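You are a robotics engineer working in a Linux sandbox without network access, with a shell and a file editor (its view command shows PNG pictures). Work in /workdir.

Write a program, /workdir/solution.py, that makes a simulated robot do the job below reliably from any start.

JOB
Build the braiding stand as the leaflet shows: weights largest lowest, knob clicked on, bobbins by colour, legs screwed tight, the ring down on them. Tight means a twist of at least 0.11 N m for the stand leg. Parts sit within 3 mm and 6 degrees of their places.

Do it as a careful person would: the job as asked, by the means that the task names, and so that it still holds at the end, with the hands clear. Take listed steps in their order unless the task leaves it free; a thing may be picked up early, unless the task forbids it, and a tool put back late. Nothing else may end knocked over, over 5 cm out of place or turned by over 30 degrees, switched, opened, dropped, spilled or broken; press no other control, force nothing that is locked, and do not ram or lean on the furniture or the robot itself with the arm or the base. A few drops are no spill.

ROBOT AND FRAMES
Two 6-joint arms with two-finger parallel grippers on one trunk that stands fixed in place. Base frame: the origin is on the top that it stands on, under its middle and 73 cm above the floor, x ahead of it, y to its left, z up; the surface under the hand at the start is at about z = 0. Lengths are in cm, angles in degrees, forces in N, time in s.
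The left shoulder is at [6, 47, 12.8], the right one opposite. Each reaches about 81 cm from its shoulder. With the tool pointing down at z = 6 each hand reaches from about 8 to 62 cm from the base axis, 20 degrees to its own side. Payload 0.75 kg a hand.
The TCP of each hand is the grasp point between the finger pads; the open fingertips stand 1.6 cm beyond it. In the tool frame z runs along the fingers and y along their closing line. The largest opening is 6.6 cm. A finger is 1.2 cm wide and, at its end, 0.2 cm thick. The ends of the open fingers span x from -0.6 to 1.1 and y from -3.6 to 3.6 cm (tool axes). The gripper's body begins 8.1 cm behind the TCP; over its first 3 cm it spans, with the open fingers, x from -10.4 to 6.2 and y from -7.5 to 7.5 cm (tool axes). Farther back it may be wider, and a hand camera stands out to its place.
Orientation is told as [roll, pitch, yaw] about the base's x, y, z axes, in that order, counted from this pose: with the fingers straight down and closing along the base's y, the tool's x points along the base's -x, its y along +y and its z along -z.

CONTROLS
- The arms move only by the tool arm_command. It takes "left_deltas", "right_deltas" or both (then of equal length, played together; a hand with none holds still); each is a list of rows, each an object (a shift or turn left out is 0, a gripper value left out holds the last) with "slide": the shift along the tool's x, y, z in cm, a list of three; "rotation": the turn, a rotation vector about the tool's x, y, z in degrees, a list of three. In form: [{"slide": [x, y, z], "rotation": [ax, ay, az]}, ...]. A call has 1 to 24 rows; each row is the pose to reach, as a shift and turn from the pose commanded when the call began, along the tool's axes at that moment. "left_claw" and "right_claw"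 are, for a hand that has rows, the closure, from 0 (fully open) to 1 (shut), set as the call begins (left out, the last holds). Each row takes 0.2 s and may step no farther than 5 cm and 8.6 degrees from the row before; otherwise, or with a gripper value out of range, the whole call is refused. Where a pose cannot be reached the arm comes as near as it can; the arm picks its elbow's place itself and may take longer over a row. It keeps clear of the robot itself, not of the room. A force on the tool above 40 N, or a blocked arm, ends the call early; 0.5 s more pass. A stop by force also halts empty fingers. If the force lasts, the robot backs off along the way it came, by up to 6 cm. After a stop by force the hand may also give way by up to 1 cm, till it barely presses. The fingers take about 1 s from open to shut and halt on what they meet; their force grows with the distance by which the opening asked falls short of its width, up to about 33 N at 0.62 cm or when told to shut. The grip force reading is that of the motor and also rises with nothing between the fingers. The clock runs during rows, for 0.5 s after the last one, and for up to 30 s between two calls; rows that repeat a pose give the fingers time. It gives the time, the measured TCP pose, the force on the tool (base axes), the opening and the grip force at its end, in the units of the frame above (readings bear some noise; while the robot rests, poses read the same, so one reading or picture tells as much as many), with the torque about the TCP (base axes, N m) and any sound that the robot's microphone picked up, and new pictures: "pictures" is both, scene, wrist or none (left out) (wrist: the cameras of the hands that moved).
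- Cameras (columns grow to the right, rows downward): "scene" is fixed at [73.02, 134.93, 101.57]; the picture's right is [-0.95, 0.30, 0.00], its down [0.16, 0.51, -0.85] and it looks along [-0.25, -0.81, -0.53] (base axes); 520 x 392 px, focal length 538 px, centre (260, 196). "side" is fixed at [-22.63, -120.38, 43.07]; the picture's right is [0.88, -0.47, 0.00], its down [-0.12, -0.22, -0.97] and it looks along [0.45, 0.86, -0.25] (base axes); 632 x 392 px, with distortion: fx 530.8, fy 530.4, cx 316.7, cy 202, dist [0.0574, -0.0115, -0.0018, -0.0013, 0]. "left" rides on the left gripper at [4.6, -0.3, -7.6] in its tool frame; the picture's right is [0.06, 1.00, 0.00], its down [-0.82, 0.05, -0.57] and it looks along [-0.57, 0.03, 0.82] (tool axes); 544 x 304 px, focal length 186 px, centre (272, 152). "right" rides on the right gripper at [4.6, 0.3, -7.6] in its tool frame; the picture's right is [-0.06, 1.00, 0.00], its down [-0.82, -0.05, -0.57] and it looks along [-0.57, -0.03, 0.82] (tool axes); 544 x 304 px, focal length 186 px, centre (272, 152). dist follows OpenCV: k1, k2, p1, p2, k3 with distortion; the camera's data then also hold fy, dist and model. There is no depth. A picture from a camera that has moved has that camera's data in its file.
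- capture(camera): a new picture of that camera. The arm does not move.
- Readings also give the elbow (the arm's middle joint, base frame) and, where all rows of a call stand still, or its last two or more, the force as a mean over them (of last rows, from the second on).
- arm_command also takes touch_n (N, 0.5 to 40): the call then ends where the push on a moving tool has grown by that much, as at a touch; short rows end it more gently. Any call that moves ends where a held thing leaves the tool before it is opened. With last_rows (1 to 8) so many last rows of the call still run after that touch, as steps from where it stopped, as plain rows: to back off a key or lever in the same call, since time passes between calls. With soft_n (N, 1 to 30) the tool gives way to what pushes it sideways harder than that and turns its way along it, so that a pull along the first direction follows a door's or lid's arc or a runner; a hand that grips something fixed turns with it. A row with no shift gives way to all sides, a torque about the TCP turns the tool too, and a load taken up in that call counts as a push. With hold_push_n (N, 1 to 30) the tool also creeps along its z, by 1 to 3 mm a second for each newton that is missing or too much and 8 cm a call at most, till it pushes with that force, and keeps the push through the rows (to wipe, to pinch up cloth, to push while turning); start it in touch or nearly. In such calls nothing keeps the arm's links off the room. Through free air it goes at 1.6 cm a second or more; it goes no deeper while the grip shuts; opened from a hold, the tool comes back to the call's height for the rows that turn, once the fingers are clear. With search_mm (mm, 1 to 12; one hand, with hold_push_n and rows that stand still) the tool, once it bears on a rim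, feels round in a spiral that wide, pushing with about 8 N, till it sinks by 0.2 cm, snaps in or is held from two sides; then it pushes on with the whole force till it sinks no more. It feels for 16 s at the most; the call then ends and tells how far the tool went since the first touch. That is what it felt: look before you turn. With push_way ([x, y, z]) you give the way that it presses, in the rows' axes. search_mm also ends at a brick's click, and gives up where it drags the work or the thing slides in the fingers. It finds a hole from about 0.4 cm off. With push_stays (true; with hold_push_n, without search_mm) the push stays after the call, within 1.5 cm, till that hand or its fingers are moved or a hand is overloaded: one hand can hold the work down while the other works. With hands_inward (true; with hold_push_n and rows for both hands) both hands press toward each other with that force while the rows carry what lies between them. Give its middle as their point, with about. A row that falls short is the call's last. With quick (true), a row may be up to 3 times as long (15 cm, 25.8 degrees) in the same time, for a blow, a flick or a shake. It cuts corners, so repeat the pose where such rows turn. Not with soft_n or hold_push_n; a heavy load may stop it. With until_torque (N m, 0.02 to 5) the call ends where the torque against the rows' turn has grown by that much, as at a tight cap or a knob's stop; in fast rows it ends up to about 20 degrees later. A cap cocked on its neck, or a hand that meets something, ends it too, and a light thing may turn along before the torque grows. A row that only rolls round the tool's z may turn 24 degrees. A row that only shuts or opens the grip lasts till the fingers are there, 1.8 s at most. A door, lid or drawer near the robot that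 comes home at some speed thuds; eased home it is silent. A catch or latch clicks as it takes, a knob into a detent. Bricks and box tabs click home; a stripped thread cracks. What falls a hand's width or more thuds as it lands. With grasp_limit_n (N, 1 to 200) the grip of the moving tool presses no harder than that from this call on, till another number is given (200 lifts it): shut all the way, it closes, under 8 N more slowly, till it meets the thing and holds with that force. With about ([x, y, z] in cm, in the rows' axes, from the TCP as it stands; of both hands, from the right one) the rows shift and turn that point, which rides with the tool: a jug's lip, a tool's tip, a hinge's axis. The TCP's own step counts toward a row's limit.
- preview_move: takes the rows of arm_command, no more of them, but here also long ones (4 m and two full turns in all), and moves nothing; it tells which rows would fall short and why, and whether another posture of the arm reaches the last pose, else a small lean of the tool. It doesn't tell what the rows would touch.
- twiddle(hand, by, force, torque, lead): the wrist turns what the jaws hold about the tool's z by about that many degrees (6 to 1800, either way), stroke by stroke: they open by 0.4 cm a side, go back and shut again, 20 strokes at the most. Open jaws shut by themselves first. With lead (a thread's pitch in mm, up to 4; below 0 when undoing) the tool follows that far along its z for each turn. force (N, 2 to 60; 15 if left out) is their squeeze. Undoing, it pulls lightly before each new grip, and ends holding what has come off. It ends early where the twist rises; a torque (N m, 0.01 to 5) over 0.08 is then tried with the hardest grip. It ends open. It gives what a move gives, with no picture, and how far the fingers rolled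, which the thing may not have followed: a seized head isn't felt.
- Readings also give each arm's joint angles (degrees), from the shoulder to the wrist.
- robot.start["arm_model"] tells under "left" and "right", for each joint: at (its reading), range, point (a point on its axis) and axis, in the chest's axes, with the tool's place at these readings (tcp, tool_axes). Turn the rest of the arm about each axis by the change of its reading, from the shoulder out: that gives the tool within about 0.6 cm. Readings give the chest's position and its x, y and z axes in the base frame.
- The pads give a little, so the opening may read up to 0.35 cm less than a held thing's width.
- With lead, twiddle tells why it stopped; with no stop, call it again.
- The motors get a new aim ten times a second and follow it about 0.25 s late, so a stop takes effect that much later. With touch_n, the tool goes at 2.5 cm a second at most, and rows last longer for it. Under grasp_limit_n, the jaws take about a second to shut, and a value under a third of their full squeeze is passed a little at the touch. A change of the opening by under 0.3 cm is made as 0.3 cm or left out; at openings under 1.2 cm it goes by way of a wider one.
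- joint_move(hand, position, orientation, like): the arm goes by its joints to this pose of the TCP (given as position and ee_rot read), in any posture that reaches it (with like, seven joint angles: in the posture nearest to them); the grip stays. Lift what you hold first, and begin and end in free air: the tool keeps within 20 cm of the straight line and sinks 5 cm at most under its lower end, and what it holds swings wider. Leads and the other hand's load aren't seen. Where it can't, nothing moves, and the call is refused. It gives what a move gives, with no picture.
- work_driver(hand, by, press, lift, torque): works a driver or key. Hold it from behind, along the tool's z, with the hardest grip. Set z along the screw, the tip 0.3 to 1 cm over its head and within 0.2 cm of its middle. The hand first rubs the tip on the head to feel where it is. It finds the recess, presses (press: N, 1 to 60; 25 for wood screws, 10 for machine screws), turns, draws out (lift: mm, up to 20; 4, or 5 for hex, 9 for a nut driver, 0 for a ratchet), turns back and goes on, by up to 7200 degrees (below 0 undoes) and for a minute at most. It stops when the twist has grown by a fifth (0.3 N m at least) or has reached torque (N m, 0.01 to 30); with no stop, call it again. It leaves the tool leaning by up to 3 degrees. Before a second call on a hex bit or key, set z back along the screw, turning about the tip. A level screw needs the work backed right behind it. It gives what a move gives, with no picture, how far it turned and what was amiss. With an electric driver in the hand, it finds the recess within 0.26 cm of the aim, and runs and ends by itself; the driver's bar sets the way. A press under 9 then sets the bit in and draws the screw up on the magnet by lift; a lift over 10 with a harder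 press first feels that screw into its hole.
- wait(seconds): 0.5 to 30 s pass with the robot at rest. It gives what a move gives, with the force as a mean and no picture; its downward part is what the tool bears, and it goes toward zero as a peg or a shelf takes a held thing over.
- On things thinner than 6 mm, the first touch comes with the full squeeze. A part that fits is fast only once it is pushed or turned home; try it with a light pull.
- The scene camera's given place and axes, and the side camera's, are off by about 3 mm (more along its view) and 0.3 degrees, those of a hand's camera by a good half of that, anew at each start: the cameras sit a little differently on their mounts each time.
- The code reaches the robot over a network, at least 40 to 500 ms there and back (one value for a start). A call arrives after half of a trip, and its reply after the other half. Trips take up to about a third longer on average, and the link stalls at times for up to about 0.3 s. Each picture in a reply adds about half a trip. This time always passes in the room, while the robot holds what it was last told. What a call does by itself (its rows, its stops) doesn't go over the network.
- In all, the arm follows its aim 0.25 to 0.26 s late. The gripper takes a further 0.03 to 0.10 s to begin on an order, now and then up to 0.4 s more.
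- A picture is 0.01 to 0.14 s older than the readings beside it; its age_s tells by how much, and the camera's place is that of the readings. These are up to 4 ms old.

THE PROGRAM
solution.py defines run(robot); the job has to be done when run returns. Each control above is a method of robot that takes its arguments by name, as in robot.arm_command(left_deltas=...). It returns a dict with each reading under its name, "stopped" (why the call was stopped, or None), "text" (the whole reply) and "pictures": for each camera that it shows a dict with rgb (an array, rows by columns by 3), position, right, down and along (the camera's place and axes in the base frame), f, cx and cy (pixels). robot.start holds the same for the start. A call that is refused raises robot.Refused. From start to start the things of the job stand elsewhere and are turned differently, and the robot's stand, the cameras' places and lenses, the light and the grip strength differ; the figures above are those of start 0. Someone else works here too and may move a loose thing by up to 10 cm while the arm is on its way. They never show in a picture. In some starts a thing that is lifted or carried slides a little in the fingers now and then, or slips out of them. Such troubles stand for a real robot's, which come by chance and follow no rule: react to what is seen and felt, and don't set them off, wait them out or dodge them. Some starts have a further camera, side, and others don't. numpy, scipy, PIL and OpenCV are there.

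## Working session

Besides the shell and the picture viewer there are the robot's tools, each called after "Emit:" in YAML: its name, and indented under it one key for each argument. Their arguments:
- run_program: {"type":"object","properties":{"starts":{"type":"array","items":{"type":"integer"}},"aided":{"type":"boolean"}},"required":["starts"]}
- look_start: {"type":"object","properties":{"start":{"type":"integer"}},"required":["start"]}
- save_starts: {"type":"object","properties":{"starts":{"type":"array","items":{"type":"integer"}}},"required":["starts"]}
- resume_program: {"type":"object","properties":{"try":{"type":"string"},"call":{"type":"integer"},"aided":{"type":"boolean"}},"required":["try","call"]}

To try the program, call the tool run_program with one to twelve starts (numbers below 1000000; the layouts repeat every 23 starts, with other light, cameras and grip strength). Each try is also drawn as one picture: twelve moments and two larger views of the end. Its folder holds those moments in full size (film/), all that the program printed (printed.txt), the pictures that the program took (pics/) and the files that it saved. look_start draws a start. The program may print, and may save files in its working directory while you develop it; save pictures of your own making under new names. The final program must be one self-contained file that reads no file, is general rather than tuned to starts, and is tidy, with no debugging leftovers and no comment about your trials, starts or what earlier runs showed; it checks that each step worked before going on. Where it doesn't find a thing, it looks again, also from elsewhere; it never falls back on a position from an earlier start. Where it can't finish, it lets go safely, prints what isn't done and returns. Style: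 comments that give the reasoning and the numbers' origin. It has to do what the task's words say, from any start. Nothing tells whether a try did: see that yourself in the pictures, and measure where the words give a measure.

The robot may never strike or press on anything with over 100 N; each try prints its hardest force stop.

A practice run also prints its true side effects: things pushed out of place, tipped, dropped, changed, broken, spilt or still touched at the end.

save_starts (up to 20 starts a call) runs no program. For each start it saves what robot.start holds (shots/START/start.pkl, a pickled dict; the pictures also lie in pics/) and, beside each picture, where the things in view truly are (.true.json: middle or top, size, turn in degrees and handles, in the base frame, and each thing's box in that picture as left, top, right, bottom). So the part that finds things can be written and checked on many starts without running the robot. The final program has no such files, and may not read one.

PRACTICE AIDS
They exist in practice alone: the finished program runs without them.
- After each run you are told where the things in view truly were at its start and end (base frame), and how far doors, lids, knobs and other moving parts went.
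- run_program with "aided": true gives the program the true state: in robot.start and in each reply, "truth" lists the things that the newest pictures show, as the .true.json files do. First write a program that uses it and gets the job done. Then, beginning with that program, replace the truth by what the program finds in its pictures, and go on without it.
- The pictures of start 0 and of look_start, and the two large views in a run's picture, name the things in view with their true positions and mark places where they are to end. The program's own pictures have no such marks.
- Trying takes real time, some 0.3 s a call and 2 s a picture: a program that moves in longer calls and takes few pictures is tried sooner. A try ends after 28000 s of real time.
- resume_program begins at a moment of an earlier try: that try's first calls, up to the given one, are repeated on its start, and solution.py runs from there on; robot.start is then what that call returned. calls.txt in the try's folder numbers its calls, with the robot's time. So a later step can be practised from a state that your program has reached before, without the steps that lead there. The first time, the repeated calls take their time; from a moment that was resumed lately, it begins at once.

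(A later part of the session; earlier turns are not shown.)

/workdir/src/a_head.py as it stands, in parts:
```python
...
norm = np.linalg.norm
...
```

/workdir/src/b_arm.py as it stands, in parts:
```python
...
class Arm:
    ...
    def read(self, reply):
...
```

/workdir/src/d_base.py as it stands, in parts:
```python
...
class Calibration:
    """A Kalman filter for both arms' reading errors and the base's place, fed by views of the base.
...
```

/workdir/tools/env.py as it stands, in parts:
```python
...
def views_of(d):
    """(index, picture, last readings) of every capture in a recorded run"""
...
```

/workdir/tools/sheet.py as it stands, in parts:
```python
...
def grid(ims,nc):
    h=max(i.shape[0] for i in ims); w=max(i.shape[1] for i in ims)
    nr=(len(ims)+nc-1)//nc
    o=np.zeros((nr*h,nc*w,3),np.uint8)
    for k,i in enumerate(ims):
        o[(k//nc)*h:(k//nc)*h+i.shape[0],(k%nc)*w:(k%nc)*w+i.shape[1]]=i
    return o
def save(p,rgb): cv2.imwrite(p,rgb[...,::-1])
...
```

Emit:
run_program:
  starts: [3,5,10,14,16,18,19,21]
  aided: true

```text
start 3: the program ran to its end; ended at 101 s after 68 calls; force stops 0; side effects: none; picture: runs/020_start3/film.png
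truly, at the start (base frame, cm): braiding stand base middle [30.7, -0.1, 4.1], turned -92.0 degrees; largest counterweight middle [53.1, -26.5, 0.6], turned 79.0 degrees; large counterweight middle [40.8, -18.6, 0.6], turned -25.0 degrees; small counterweight middle [24.0, -47.4, 0.6], turned -61.0 degrees; smallest counterweight middle [54.5, -44.7, 0.6], turned -135.0 degrees; braiding bobbin middle [28.6, -24.5, 1.8], turned 42.0 degrees; braiding bobbin middle [11.2, -28.7, 1.8], turned 137.0 degrees; braiding bobbin middle [12.3, -17.8, 1.8], turned 100.0 degrees; braiding bobbin middle [29.7, -33.2, 1.8], turned -112.0 degrees; braiding bobbin middle [36.7, -44.1, 1.8], turned -70.0 degrees; braiding bobbin middle [20.9, -17.0, 1.8], turned 34.0 degrees; braiding bobbin middle [19.8, -24.1, 1.8], turned 137.0 degrees; braiding bobbin middle [31.1, -16.6, 1.8], turned 35.0 degrees; top ring middle [40.8, 25.9, 0.8], turned -70.0 degrees; weight knob middle [34.9, -30.2, 1.1], turned -19.0 degrees; stand leg middle [24.1, 34.9, 8.7], turned -109.0 degrees
truly, at the end (base frame, cm): braiding stand base middle [30.7, -0.1, 4.1], turned -92.0 degrees; largest counterweight middle [53.1, -26.5, 0.6], turned 79.0 degrees; large counterweight middle [40.8, -18.6, 0.6], turned -25.0 degrees; small counterweight middle [24.0, -47.4, 0.6], turned -61.0 degrees; smallest counterweight middle [54.5, -44.7, 0.6], turned -135.0 degrees; braiding bobbin middle [28.6, -24.5, 1.8], turned 42.0 degrees; braiding bobbin middle [11.2, -28.7, 1.8], turned 137.0 degrees; braiding bobbin middle [12.3, -17.8, 1.8], turned 100.0 degrees; braiding bobbin middle [29.7, -33.2, 1.8], turned -112.0 degrees; braiding bobbin middle [36.7, -44.1, 1.8], turned -70.0 degrees; braiding bobbin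 middle [20.9, -17.0, 1.8], turned 34.0 degrees; braiding bobbin middle [19.8, -24.1, 1.8], turned 137.0 degrees; braiding bobbin middle [31.1, -16.6, 1.8], turned 35.0 degrees; top ring middle [40.8, 25.9, 0.8], turned -70.0 degrees; weight knob middle [34.9, -30.2, 1.1], turned -19.0 degrees; stand leg middle [24.1, 34.9, 8.7], turned -109.0 degrees

start 5: the program ran to its end; ended at 114 s after 70 calls; force stops 0; side effects: none; picture: runs/020_start5/film.png
truly, at the start (base frame, cm): braiding stand base middle [20.4, 8.6, 4.1], turned -3.0 degrees; largest counterweight middle [8.8, -16.9, 0.6], turned -161.0 degrees; large counterweight middle [40.7, 6.6, 0.6], turned -98.0 degrees; small counterweight middle [11.1, -30.9, 0.6], turned -91.0 degrees; smallest counterweight middle [62.9, -17.0, 0.6], turned 141.0 degrees; braiding bobbin middle [39.4, -7.4, 1.8], turned -91.0 degrees; braiding bobbin middle [34.2, -25.9, 1.8], turned 74.0 degrees; braiding bobbin middle [26.1, -11.6, 1.8], turned -111.0 degrees; braiding bobbin middle [46.7, -17.1, 1.8], turned -78.0 degrees; braiding bobbin middle [41.5, -25.0, 1.8], turned 179.0 degrees; braiding bobbin middle [19.3, -9.9, 1.8], turned -149.0 degrees; braiding bobbin middle [32.0, -15.3, 1.8], turned 160.0 degrees; braiding bobbin middle [33.1, -7.6, 1.8], turned -98.0 degrees; top ring middle [36.0, 32.9, 0.8], turned -82.0 degrees; weight knob middle [41.9, -16.8, 1.1], turned -86.0 degrees; stand leg middle [21.2, 41.8, 8.7], turned -94.0 degrees
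truly, at the end (base frame, cm): braiding stand base middle [20.4, 8.6, 4.1], turned -3.0 degrees; largest counterweight middle [8.8, -16.9, 0.6], turned -161.0 degrees; large counterweight middle [40.7, 6.6, 0.6], turned -98.0 degrees; small counterweight middle [11.1, -30.9, 0.6], turned -91.0 degrees; smallest counterweight middle [62.9, -17.0, 0.6], turned 141.0 degrees; braiding bobbin middle [39.4, -7.4, 1.8], turned -91.0 degrees; braiding bobbin middle [34.2, -25.9, 1.8], turned 74.0 degrees; braiding bobbin middle [26.1, -11.6, 1.8], turned -111.0 degrees; braiding bobbin middle [46.7, -17.1, 1.8], turned -78.0 degrees; braiding bobbin middle [41.5, -25.0, 1.8], turned 179.0 degrees; braiding bobbin middle [19.3, -9.9, 1.8], turned -149.0 degrees; braiding bobbin middle [32.0, -15.3, 1.8], turned 160.0 degrees; braiding bobbin middle [33.1, -7.6, 1.8], turned -98.0 degrees; top ring middle [36.0, 32.9, 0.8], turned -82.0 degrees; weight knob middle [41.9, -16.8, 1.1], turned -86.0 degrees; stand leg middle [21.2, 41.8, 8.7], turned -94.0 degrees

start 10: the program ran to its end; ended at 120 s after 69 calls; force stops 0; side effects: none; picture: runs/020_start10/film.png
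truly, at the start (base frame, cm): braiding stand base middle [35.7, 10.2, 4.1], turned -92.0 degrees; largest counterweight middle [41.5, -20.0, 0.6], turned -153.0 degrees; large counterweight middle [15.4, 6.2, 0.6], turned 108.0 degrees; small counterweight middle [9.9, -17.8, 0.6], turned -87.0 degrees; smallest counterweight middle [41.5, -12.2, 0.6], turned 47.0 degrees; braiding bobbin middle [33.1, -19.0, 1.8], turned 52.0 degrees; braiding bobbin middle [18.5, -32.8, 1.8], turned -23.0 degrees; braiding bobbin middle [14.6, -9.2, 1.8], turned 119.0 degrees; braiding bobbin middle [38.8, -29.7, 1.8], turned 89.0 degrees; braiding bobbin middle [46.1, -38.7, 1.8], turned -125.0 degrees; braiding bobbin middle [25.7, -20.0, 1.8], turned -75.0 degrees; braiding bobbin middle [18.5, -22.8, 1.8], turned 178.0 degrees; braiding bobbin middle [23.6, -7.7, 1.8], turned 13.0 degrees; top ring middle [37.4, 35.0, 0.8], turned -76.0 degrees; weight knob middle [49.4, -16.6, 1.1], turned -125.0 degrees; stand leg middle [9.4, 32.4, 8.7], turned -69.0 degrees
truly, at the end (base frame, cm): braiding stand base middle [35.7, 10.2, 4.1], turned -92.0 degrees; largest counterweight middle [41.5, -20.0, 0.6], turned -153.0 degrees; large counterweight middle [15.4, 6.2, 0.6], turned 108.0 degrees; small counterweight middle [9.9, -17.8, 0.6], turned -87.0 degrees; smallest counterweight middle [41.5, -12.2, 0.6], turned 47.0 degrees; braiding bobbin middle [33.1, -19.0, 1.8], turned 52.0 degrees; braiding bobbin middle [18.5, -32.8, 1.8], turned -23.0 degrees; braiding bobbin middle [14.6, -9.2, 1.8], turned 119.0 degrees; braiding bobbin middle [38.8, -29.7, 1.8], turned 89.0 degrees; braiding bobbin middle [46.1, -38.7, 1.8], turned -125.0 degrees; braiding bobbin middle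 [25.7, -20.0, 1.8], turned -75.0 degrees; braiding bobbin middle [18.5, -22.8, 1.8], turned 178.0 degrees; braiding bobbin middle [23.6, -7.7, 1.8], turned 13.0 degrees; top ring middle [37.4, 35.0, 0.8], turned -76.0 degrees; weight knob middle [49.4, -16.6, 1.1], turned -125.0 degrees; stand leg middle [9.4, 32.4, 8.7], turned -69.0 degrees

start 14: the program ran to its end; ended at 142 s after 70 calls; force stops 0; side effects: none; picture: runs/020_start14/film.png
truly, at the start (base frame, cm): braiding stand base middle [32.7, 10.0, 4.1], turned -88.0 degrees; largest counterweight middle [9.4, -17.1, 0.6], turned 8.0 degrees; large counterweight middle [60.2, -24.2, 0.6], turned 103.0 degrees; small counterweight middle [44.0, -10.4, 0.6], turned -32.0 degrees; smallest counterweight middle [25.2, -33.7, 0.6], turned -46.0 degrees; braiding bobbin middle [24.9, -12.1, 1.8], turned 87.0 degrees; braiding bobbin middle [18.5, -27.0, 1.8], turned 77.0 degrees; braiding bobbin middle [9.8, -1.0, 1.8], turned -117.0 degrees; braiding bobbin middle [33.4, -14.9, 1.8], turned -71.0 degrees; braiding bobbin middle [45.1, -29.6, 1.8], turned -118.0 degrees; braiding bobbin middle [19.5, -18.8, 1.8], turned 113.0 degrees; braiding bobbin middle [32.3, -27.6, 1.8], turned -110.0 degrees; braiding bobbin middle [22.1, -6.4, 1.8], turned -125.0 degrees; top ring middle [37.4, 34.6, 0.8], turned -74.0 degrees; weight knob middle [50.5, -17.8, 1.1], turned 118.0 degrees; stand leg middle [22.2, 43.2, 8.7], turned -73.0 degrees
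truly, at the end (base frame, cm): braiding stand base middle [32.7, 10.0, 4.1], turned -88.0 degrees; largest counterweight middle [9.4, -17.1, 0.6], turned 8.0 degrees; large counterweight middle [60.2, -24.2, 0.6], turned 103.0 degrees; small counterweight middle [44.0, -10.4, 0.6], turned -32.0 degrees; smallest counterweight middle [25.2, -33.7, 0.6], turned -46.0 degrees; braiding bobbin middle [24.9, -12.1, 1.8], turned 87.0 degrees; braiding bobbin middle [18.5, -27.0, 1.8], turned 77.0 degrees; braiding bobbin middle [9.8, -1.0, 1.8], turned -117.0 degrees; braiding bobbin middle [33.4, -14.9, 1.8], turned -71.0 degrees; braiding bobbin middle [45.1, -29.6, 1.8], turned -118.0 degrees; braiding bobbin middle [19.5, -18.8, 1.8], turned 113.0 degrees; braiding bobbin middle [32.3, -27.6, 1.8], turned -110.0 degrees; braiding bobbin middle [22.1, -6.4, 1.8], turned -125.0 degrees; top ring middle [37.4, 34.6, 0.8], turned -74.0 degrees; weight knob middle [50.5, -17.8, 1.1], turned 118.0 degrees; stand leg middle [22.2, 43.2, 8.7], turned -73.0 degrees

start 16: the program ran to its end; ended at 126 s after 68 calls; force stops 0; side effects: none; picture: runs/020_start16/film.png
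truly, at the start (base frame, cm): braiding stand base middle [29.0, -1.4, 4.1], turned 85.0 degrees; largest counterweight middle [42.7, -32.3, 0.6], turned -86.0 degrees; large counterweight middle [19.9, -46.9, 0.6], turned 70.0 degrees; small counterweight middle [43.2, -18.8, 0.6], turned -121.0 degrees; smallest counterweight middle [41.4, -46.2, 0.6], turned 90.0 degrees; braiding bobbin middle [31.9, -24.5, 1.8], turned -83.0 degrees; braiding bobbin middle [27.0, -42.4, 1.8], turned 95.0 degrees; braiding bobbin middle [21.1, -20.2, 1.8], turned -88.0 degrees; braiding bobbin middle [32.4, -34.4, 1.8], turned -124.0 degrees; braiding bobbin middle [35.4, -46.7, 1.8], turned -124.0 degrees; braiding bobbin middle [3.8, -17.0, 1.8], turned 101.0 degrees; braiding bobbin middle [19.4, -32.8, 1.8], turned -97.0 degrees; braiding bobbin middle [32.3, -18.2, 1.8], turned -89.0 degrees; top ring middle [41.1, 26.4, 0.8], turned -88.0 degrees; weight knob middle [36.3, -40.5, 1.1], turned -92.0 degrees; stand leg middle [23.0, 37.8, 8.7], turned -99.0 degrees
truly, at the end (base frame, cm): braiding stand base middle [29.0, -1.4, 4.1], turned 85.0 degrees; largest counterweight middle [42.7, -32.3, 0.6], turned -86.0 degrees; large counterweight middle [19.9, -46.9, 0.6], turned 70.0 degrees; small counterweight middle [43.2, -18.8, 0.6], turned -121.0 degrees; smallest counterweight middle [41.4, -46.2, 0.6], turned 90.0 degrees; braiding bobbin middle [31.9, -24.5, 1.8], turned -83.0 degrees; braiding bobbin middle [27.0, -42.4, 1.8], turned 95.0 degrees; braiding bobbin middle [21.1, -20.2, 1.8], turned -88.0 degrees; braiding bobbin middle [32.4, -34.4, 1.8], turned -124.0 degrees; braiding bobbin middle [35.4, -46.7, 1.8], turned -124.0 degrees; braiding bobbin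 middle [3.8, -17.0, 1.8], turned 101.0 degrees; braiding bobbin middle [19.4, -32.8, 1.8], turned -97.0 degrees; braiding bobbin middle [32.3, -18.2, 1.8], turned -89.0 degrees; top ring middle [41.1, 26.4, 0.8], turned -88.0 degrees; weight knob middle [36.3, -40.5, 1.1], turned -92.0 degrees; stand leg middle [23.0, 37.8, 8.7], turned -99.0 degrees

start 18: the program ran to its end; ended at 102 s after 68 calls; force stops 0; side effects: none; picture: runs/020_start18/film.png
truly, at the start (base frame, cm): braiding stand base middle [27.8, -1.8, 4.1], turned 89.0 degrees; largest counterweight middle [46.2, -48.2, 0.6], turned -165.0 degrees; large counterweight middle [53.6, -33.1, 0.6], turned 147.0 degrees; small counterweight middle [15.6, -34.1, 0.6], turned 124.0 degrees; smallest counterweight middle [47.4, -24.5, 0.6], turned 44.0 degrees; braiding bobbin middle [42.2, -18.9, 1.8], turned -103.0 degrees; braiding bobbin middle [19.0, -41.2, 1.8], turned -87.0 degrees; braiding bobbin middle [17.5, -19.0, 1.8], turned 112.0 degrees; braiding bobbin middle [37.3, -34.3, 1.8], turned 117.0 degrees; braiding bobbin middle [26.2, -43.3, 1.8], turned -18.0 degrees; braiding bobbin middle [26.7, -20.7, 1.8], turned 11.0 degrees; braiding bobbin middle [29.4, -32.7, 1.8], turned 4.0 degrees; braiding bobbin middle [45.6, -8.1, 1.8], turned 167.0 degrees; top ring middle [36.7, 23.9, 0.8], turned -64.0 degrees; weight knob middle [60.5, -27.0, 1.1], turned 160.0 degrees; stand leg middle [15.9, 33.8, 8.7], turned -80.0 degrees
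truly, at the end (base frame, cm): braiding stand base middle [27.8, -1.8, 4.1], turned 89.0 degrees; largest counterweight middle [46.2, -48.2, 0.6], turned -165.0 degrees; large counterweight middle [53.6, -33.1, 0.6], turned 147.0 degrees; small counterweight middle [15.6, -34.1, 0.6], turned 124.0 degrees; smallest counterweight middle [47.4, -24.5, 0.6], turned 44.0 degrees; braiding bobbin middle [42.2, -18.9, 1.8], turned -103.0 degrees; braiding bobbin middle [19.0, -41.2, 1.8], turned -87.0 degrees; braiding bobbin middle [17.5, -19.0, 1.8], turned 112.0 degrees; braiding bobbin middle [37.3, -34.3, 1.8], turned 117.0 degrees; braiding bobbin middle [26.2, -43.3, 1.8], turned -18.0 degrees; braiding bobbin middle [26.7, -20.7, 1.8], turned 11.0 degrees; braiding bobbin middle [29.4, -32.7, 1.8], turned 4.0 degrees; braiding bobbin middle [45.6, -8.1, 1.8], turned 167.0 degrees; top ring middle [36.7, 23.9, 0.8], turned -64.0 degrees; weight knob middle [60.5, -27.0, 1.1], turned 160.0 degrees; stand leg middle [15.9, 33.8, 8.7], turned -80.0 degrees

start 19: the program ran to its end; ended at 112 s after 68 calls; force stops 0; side effects: none; picture: runs/020_start19/film.png
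truly, at the start (base frame, cm): braiding stand base middle [36.9, -0.7, 4.1], turned -84.0 degrees; largest counterweight middle [48.3, -43.9, 0.6], turned 176.0 degrees; large counterweight middle [11.7, -2.5, 0.6], turned 30.0 degrees; small counterweight middle [47.9, -23.9, 0.6], turned 167.0 degrees; smallest counterweight middle [40.1, -44.6, 0.6], turned 72.0 degrees; braiding bobbin middle [38.8, -25.6, 1.8], turned -100.0 degrees; braiding bobbin middle [23.2, -37.8, 1.8], turned 55.0 degrees; braiding bobbin middle [14.9, -10.6, 1.8], turned -137.0 degrees; braiding bobbin middle [21.7, -24.3, 1.8], turned 2.0 degrees; braiding bobbin middle [37.1, -35.2, 1.8], turned 114.0 degrees; braiding bobbin middle [12.3, -26.1, 1.8], turned 174.0 degrees; braiding bobbin middle [30.8, -35.4, 1.8], turned -76.0 degrees; braiding bobbin middle [30.9, -20.0, 1.8], turned -85.0 degrees; top ring middle [40.1, 31.3, 0.8], turned 107.0 degrees; weight knob middle [56.4, -30.9, 1.1], turned 13.0 degrees; stand leg middle [24.4, 33.5, 8.7], turned -109.0 degrees
truly, at the end (base frame, cm): braiding stand base middle [36.9, -0.7, 4.1], turned -84.0 degrees; largest counterweight middle [48.3, -43.9, 0.6], turned 176.0 degrees; large counterweight middle [11.7, -2.5, 0.6], turned 30.0 degrees; small counterweight middle [47.9, -23.9, 0.6], turned 167.0 degrees; smallest counterweight middle [40.1, -44.6, 0.6], turned 72.0 degrees; braiding bobbin middle [38.8, -25.6, 1.8], turned -100.0 degrees; braiding bobbin middle [23.2, -37.8, 1.8], turned 55.0 degrees; braiding bobbin middle [14.9, -10.6, 1.8], turned -137.0 degrees; braiding bobbin middle [21.7, -24.3, 1.8], turned 2.0 degrees; braiding bobbin middle [37.1, -35.2, 1.8], turned 114.0 degrees; braiding bobbin middle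 [12.3, -26.1, 1.8], turned 174.0 degrees; braiding bobbin middle [30.8, -35.4, 1.8], turned -76.0 degrees; braiding bobbin middle [30.9, -20.0, 1.8], turned -85.0 degrees; top ring middle [40.1, 31.3, 0.8], turned 107.0 degrees; weight knob middle [56.4, -30.9, 1.1], turned 13.0 degrees; stand leg middle [24.4, 33.5, 8.7], turned -109.0 degrees

start 21: the program ran to its end; ended at 105 s after 68 calls; force stops 0; side effects: none; picture: runs/020_start21/film.png
truly, at the start (base frame, cm): braiding stand base middle [24.4, -1.3, 4.1], turned 7.0 degrees; largest counterweight middle [28.1, -45.6, 0.6], turned 88.0 degrees; large counterweight middle [39.4, -46.4, 0.6], turned 158.0 degrees; small counterweight middle [54.0, -39.8, 0.6], turned -139.0 degrees; smallest counterweight middle [46.5, -12.5, 0.6], turned -87.0 degrees; braiding bobbin middle [35.6, -18.6, 1.8], turned -173.0 degrees; braiding bobbin middle [24.8, -37.6, 1.8], turned 20.0 degrees; braiding bobbin middle [14.5, -19.1, 1.8], turned 32.0 degrees; braiding bobbin middle [45.4, -21.2, 1.8], turned -89.0 degrees; braiding bobbin middle [36.2, -31.5, 1.8], turned -109.0 degrees; braiding bobbin middle [29.1, -26.9, 1.8], turned 106.0 degrees; braiding bobbin middle [7.4, -29.7, 1.8], turned 23.0 degrees; braiding bobbin middle [28.4, -20.4, 1.8], turned -94.0 degrees; top ring middle [37.6, 29.5, 0.8], turned -55.0 degrees; weight knob middle [48.2, -34.4, 1.1], turned -102.0 degrees; stand leg middle [7.7, 30.7, 8.7], turned -51.0 degrees
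truly, at the end (base frame, cm): braiding stand base middle [24.4, -1.3, 4.1], turned 7.0 degrees; largest counterweight middle [28.1, -45.6, 0.6], turned 88.0 degrees; large counterweight middle [39.4, -46.4, 0.6], turned 158.0 degrees; small counterweight middle [54.0, -39.8, 0.6], turned -139.0 degrees; smallest counterweight middle [46.5, -12.5, 0.6], turned -87.0 degrees; braiding bobbin middle [35.6, -18.6, 1.8], turned -173.0 degrees; braiding bobbin middle [24.8, -37.6, 1.8], turned 20.0 degrees; braiding bobbin middle [14.5, -19.1, 1.8], turned 32.0 degrees; braiding bobbin middle [45.4, -21.2, 1.8], turned -89.0 degrees; braiding bobbin middle [36.2, -31.5, 1.8], turned -109.0 degrees; braiding bobbin middle [29.1, -26.9, 1.8], turned 106.0 degrees; braiding bobbin middle [7.4, -29.7, 1.8], turned 23.0 degrees; braiding bobbin middle [28.4, -20.4, 1.8], turned -94.0 degrees; top ring middle [37.6, 29.5, 0.8], turned -55.0 degrees; weight knob middle [48.2, -34.4, 1.1], turned -102.0 degrees; stand leg middle [7.7, 30.7, 8.7], turned -51.0 degrees
```

```bash
cd /workdir; cat >> tools/env.py <<'E'
def survey(d):
    r,arms,vs=views_of(d); C=Calibration([arms['left'],arms['right']]); tags={i:t for t,i in r['tags'] if t!='state'}
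    C.state[:]=r['tags'][-1][1]
    for v in vs: v.tag=tags.get(v.i,'cal')
    return r,C,vs
E
cat > tools/t14.py <<'E'
exec(open('/workdir/tools/env.py').read())
r,C,vs=survey('runs/020_start5')
save('view/a.png',grid([v.rgb[:200] for v in vs if v.tag!='cal'],3))
E
python3 tools/t14.py
```

```text
(no output)
```

View /workdir/view/a.png

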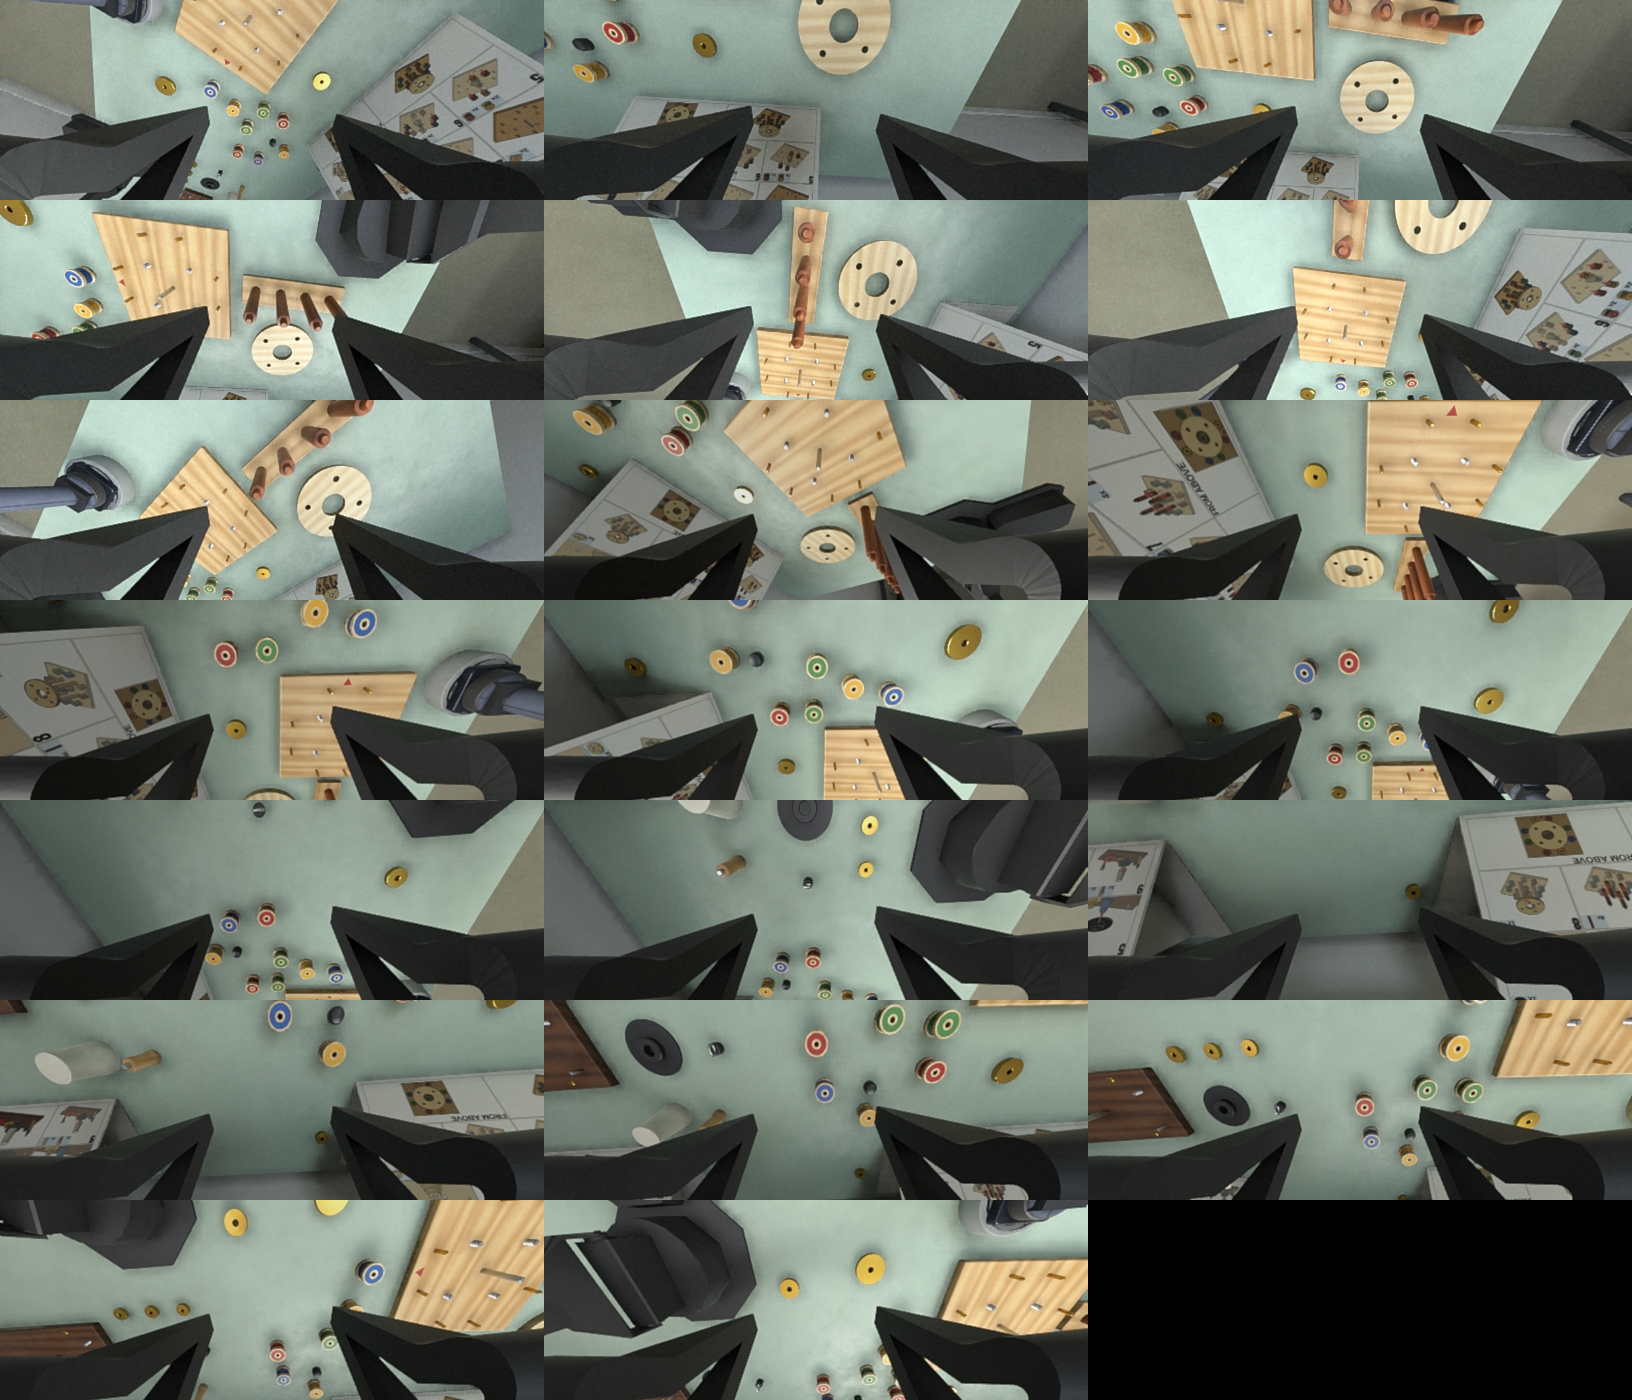

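```bash
cd /workdir && cat > tools/t15.py <<'E'
exec(open('/workdir/tools/env.py').read())
ims=[]
for s in (3,5,10,14,18,21):
    r,C,vs=survey('runs/020_start%d'%s); vs=[v for v in vs if v.tag!='cal']
    for k in (3,10):
        v=vs[k]; L=cv2.GaussianBlur(v.log,(0,0),1); ch=np.dstack([L[...,0]-L[...,1],L[...,2]-L[...,1]])
        ok=(v.hidden==0); c=ch[ok]; m=np.median(c[c[:,0]<np.percentile(c[:,0],50)],0); print(s,k,m)
        d=ch-m; o=np.dstack([128+d[...,0]*400,128+0*d[...,0],128+d[...,1]*400]).clip(0,255).astype(np.uint8)
        ims+=[v.rgb[:150],o[:150],np.repeat((norm(d,axis=2)*1500).clip(0,255).astype(np.uint8)[:150,:,None],3,2)]
save('view/a.png',grid(ims,3))
E
python3 tools/t15.py
```

```text
3 3 [-0.07 -0.15]
3 10 [-0.07 -0.14]
5 3 [-0.11 -0.05]
5 10 [-0.1  -0.08]
10 3 [-0.13 -0.06]
10 10 [-0.15 -0.08]
14 3 [-0.12 -0.04]
14 10 [-0.14 -0.03]
18 3 [-0.02 -0.14]
18 10 [-0.05 -0.15]
21 3 [-0.   -0.17]
21 10 [-0.1  -0.12]
```

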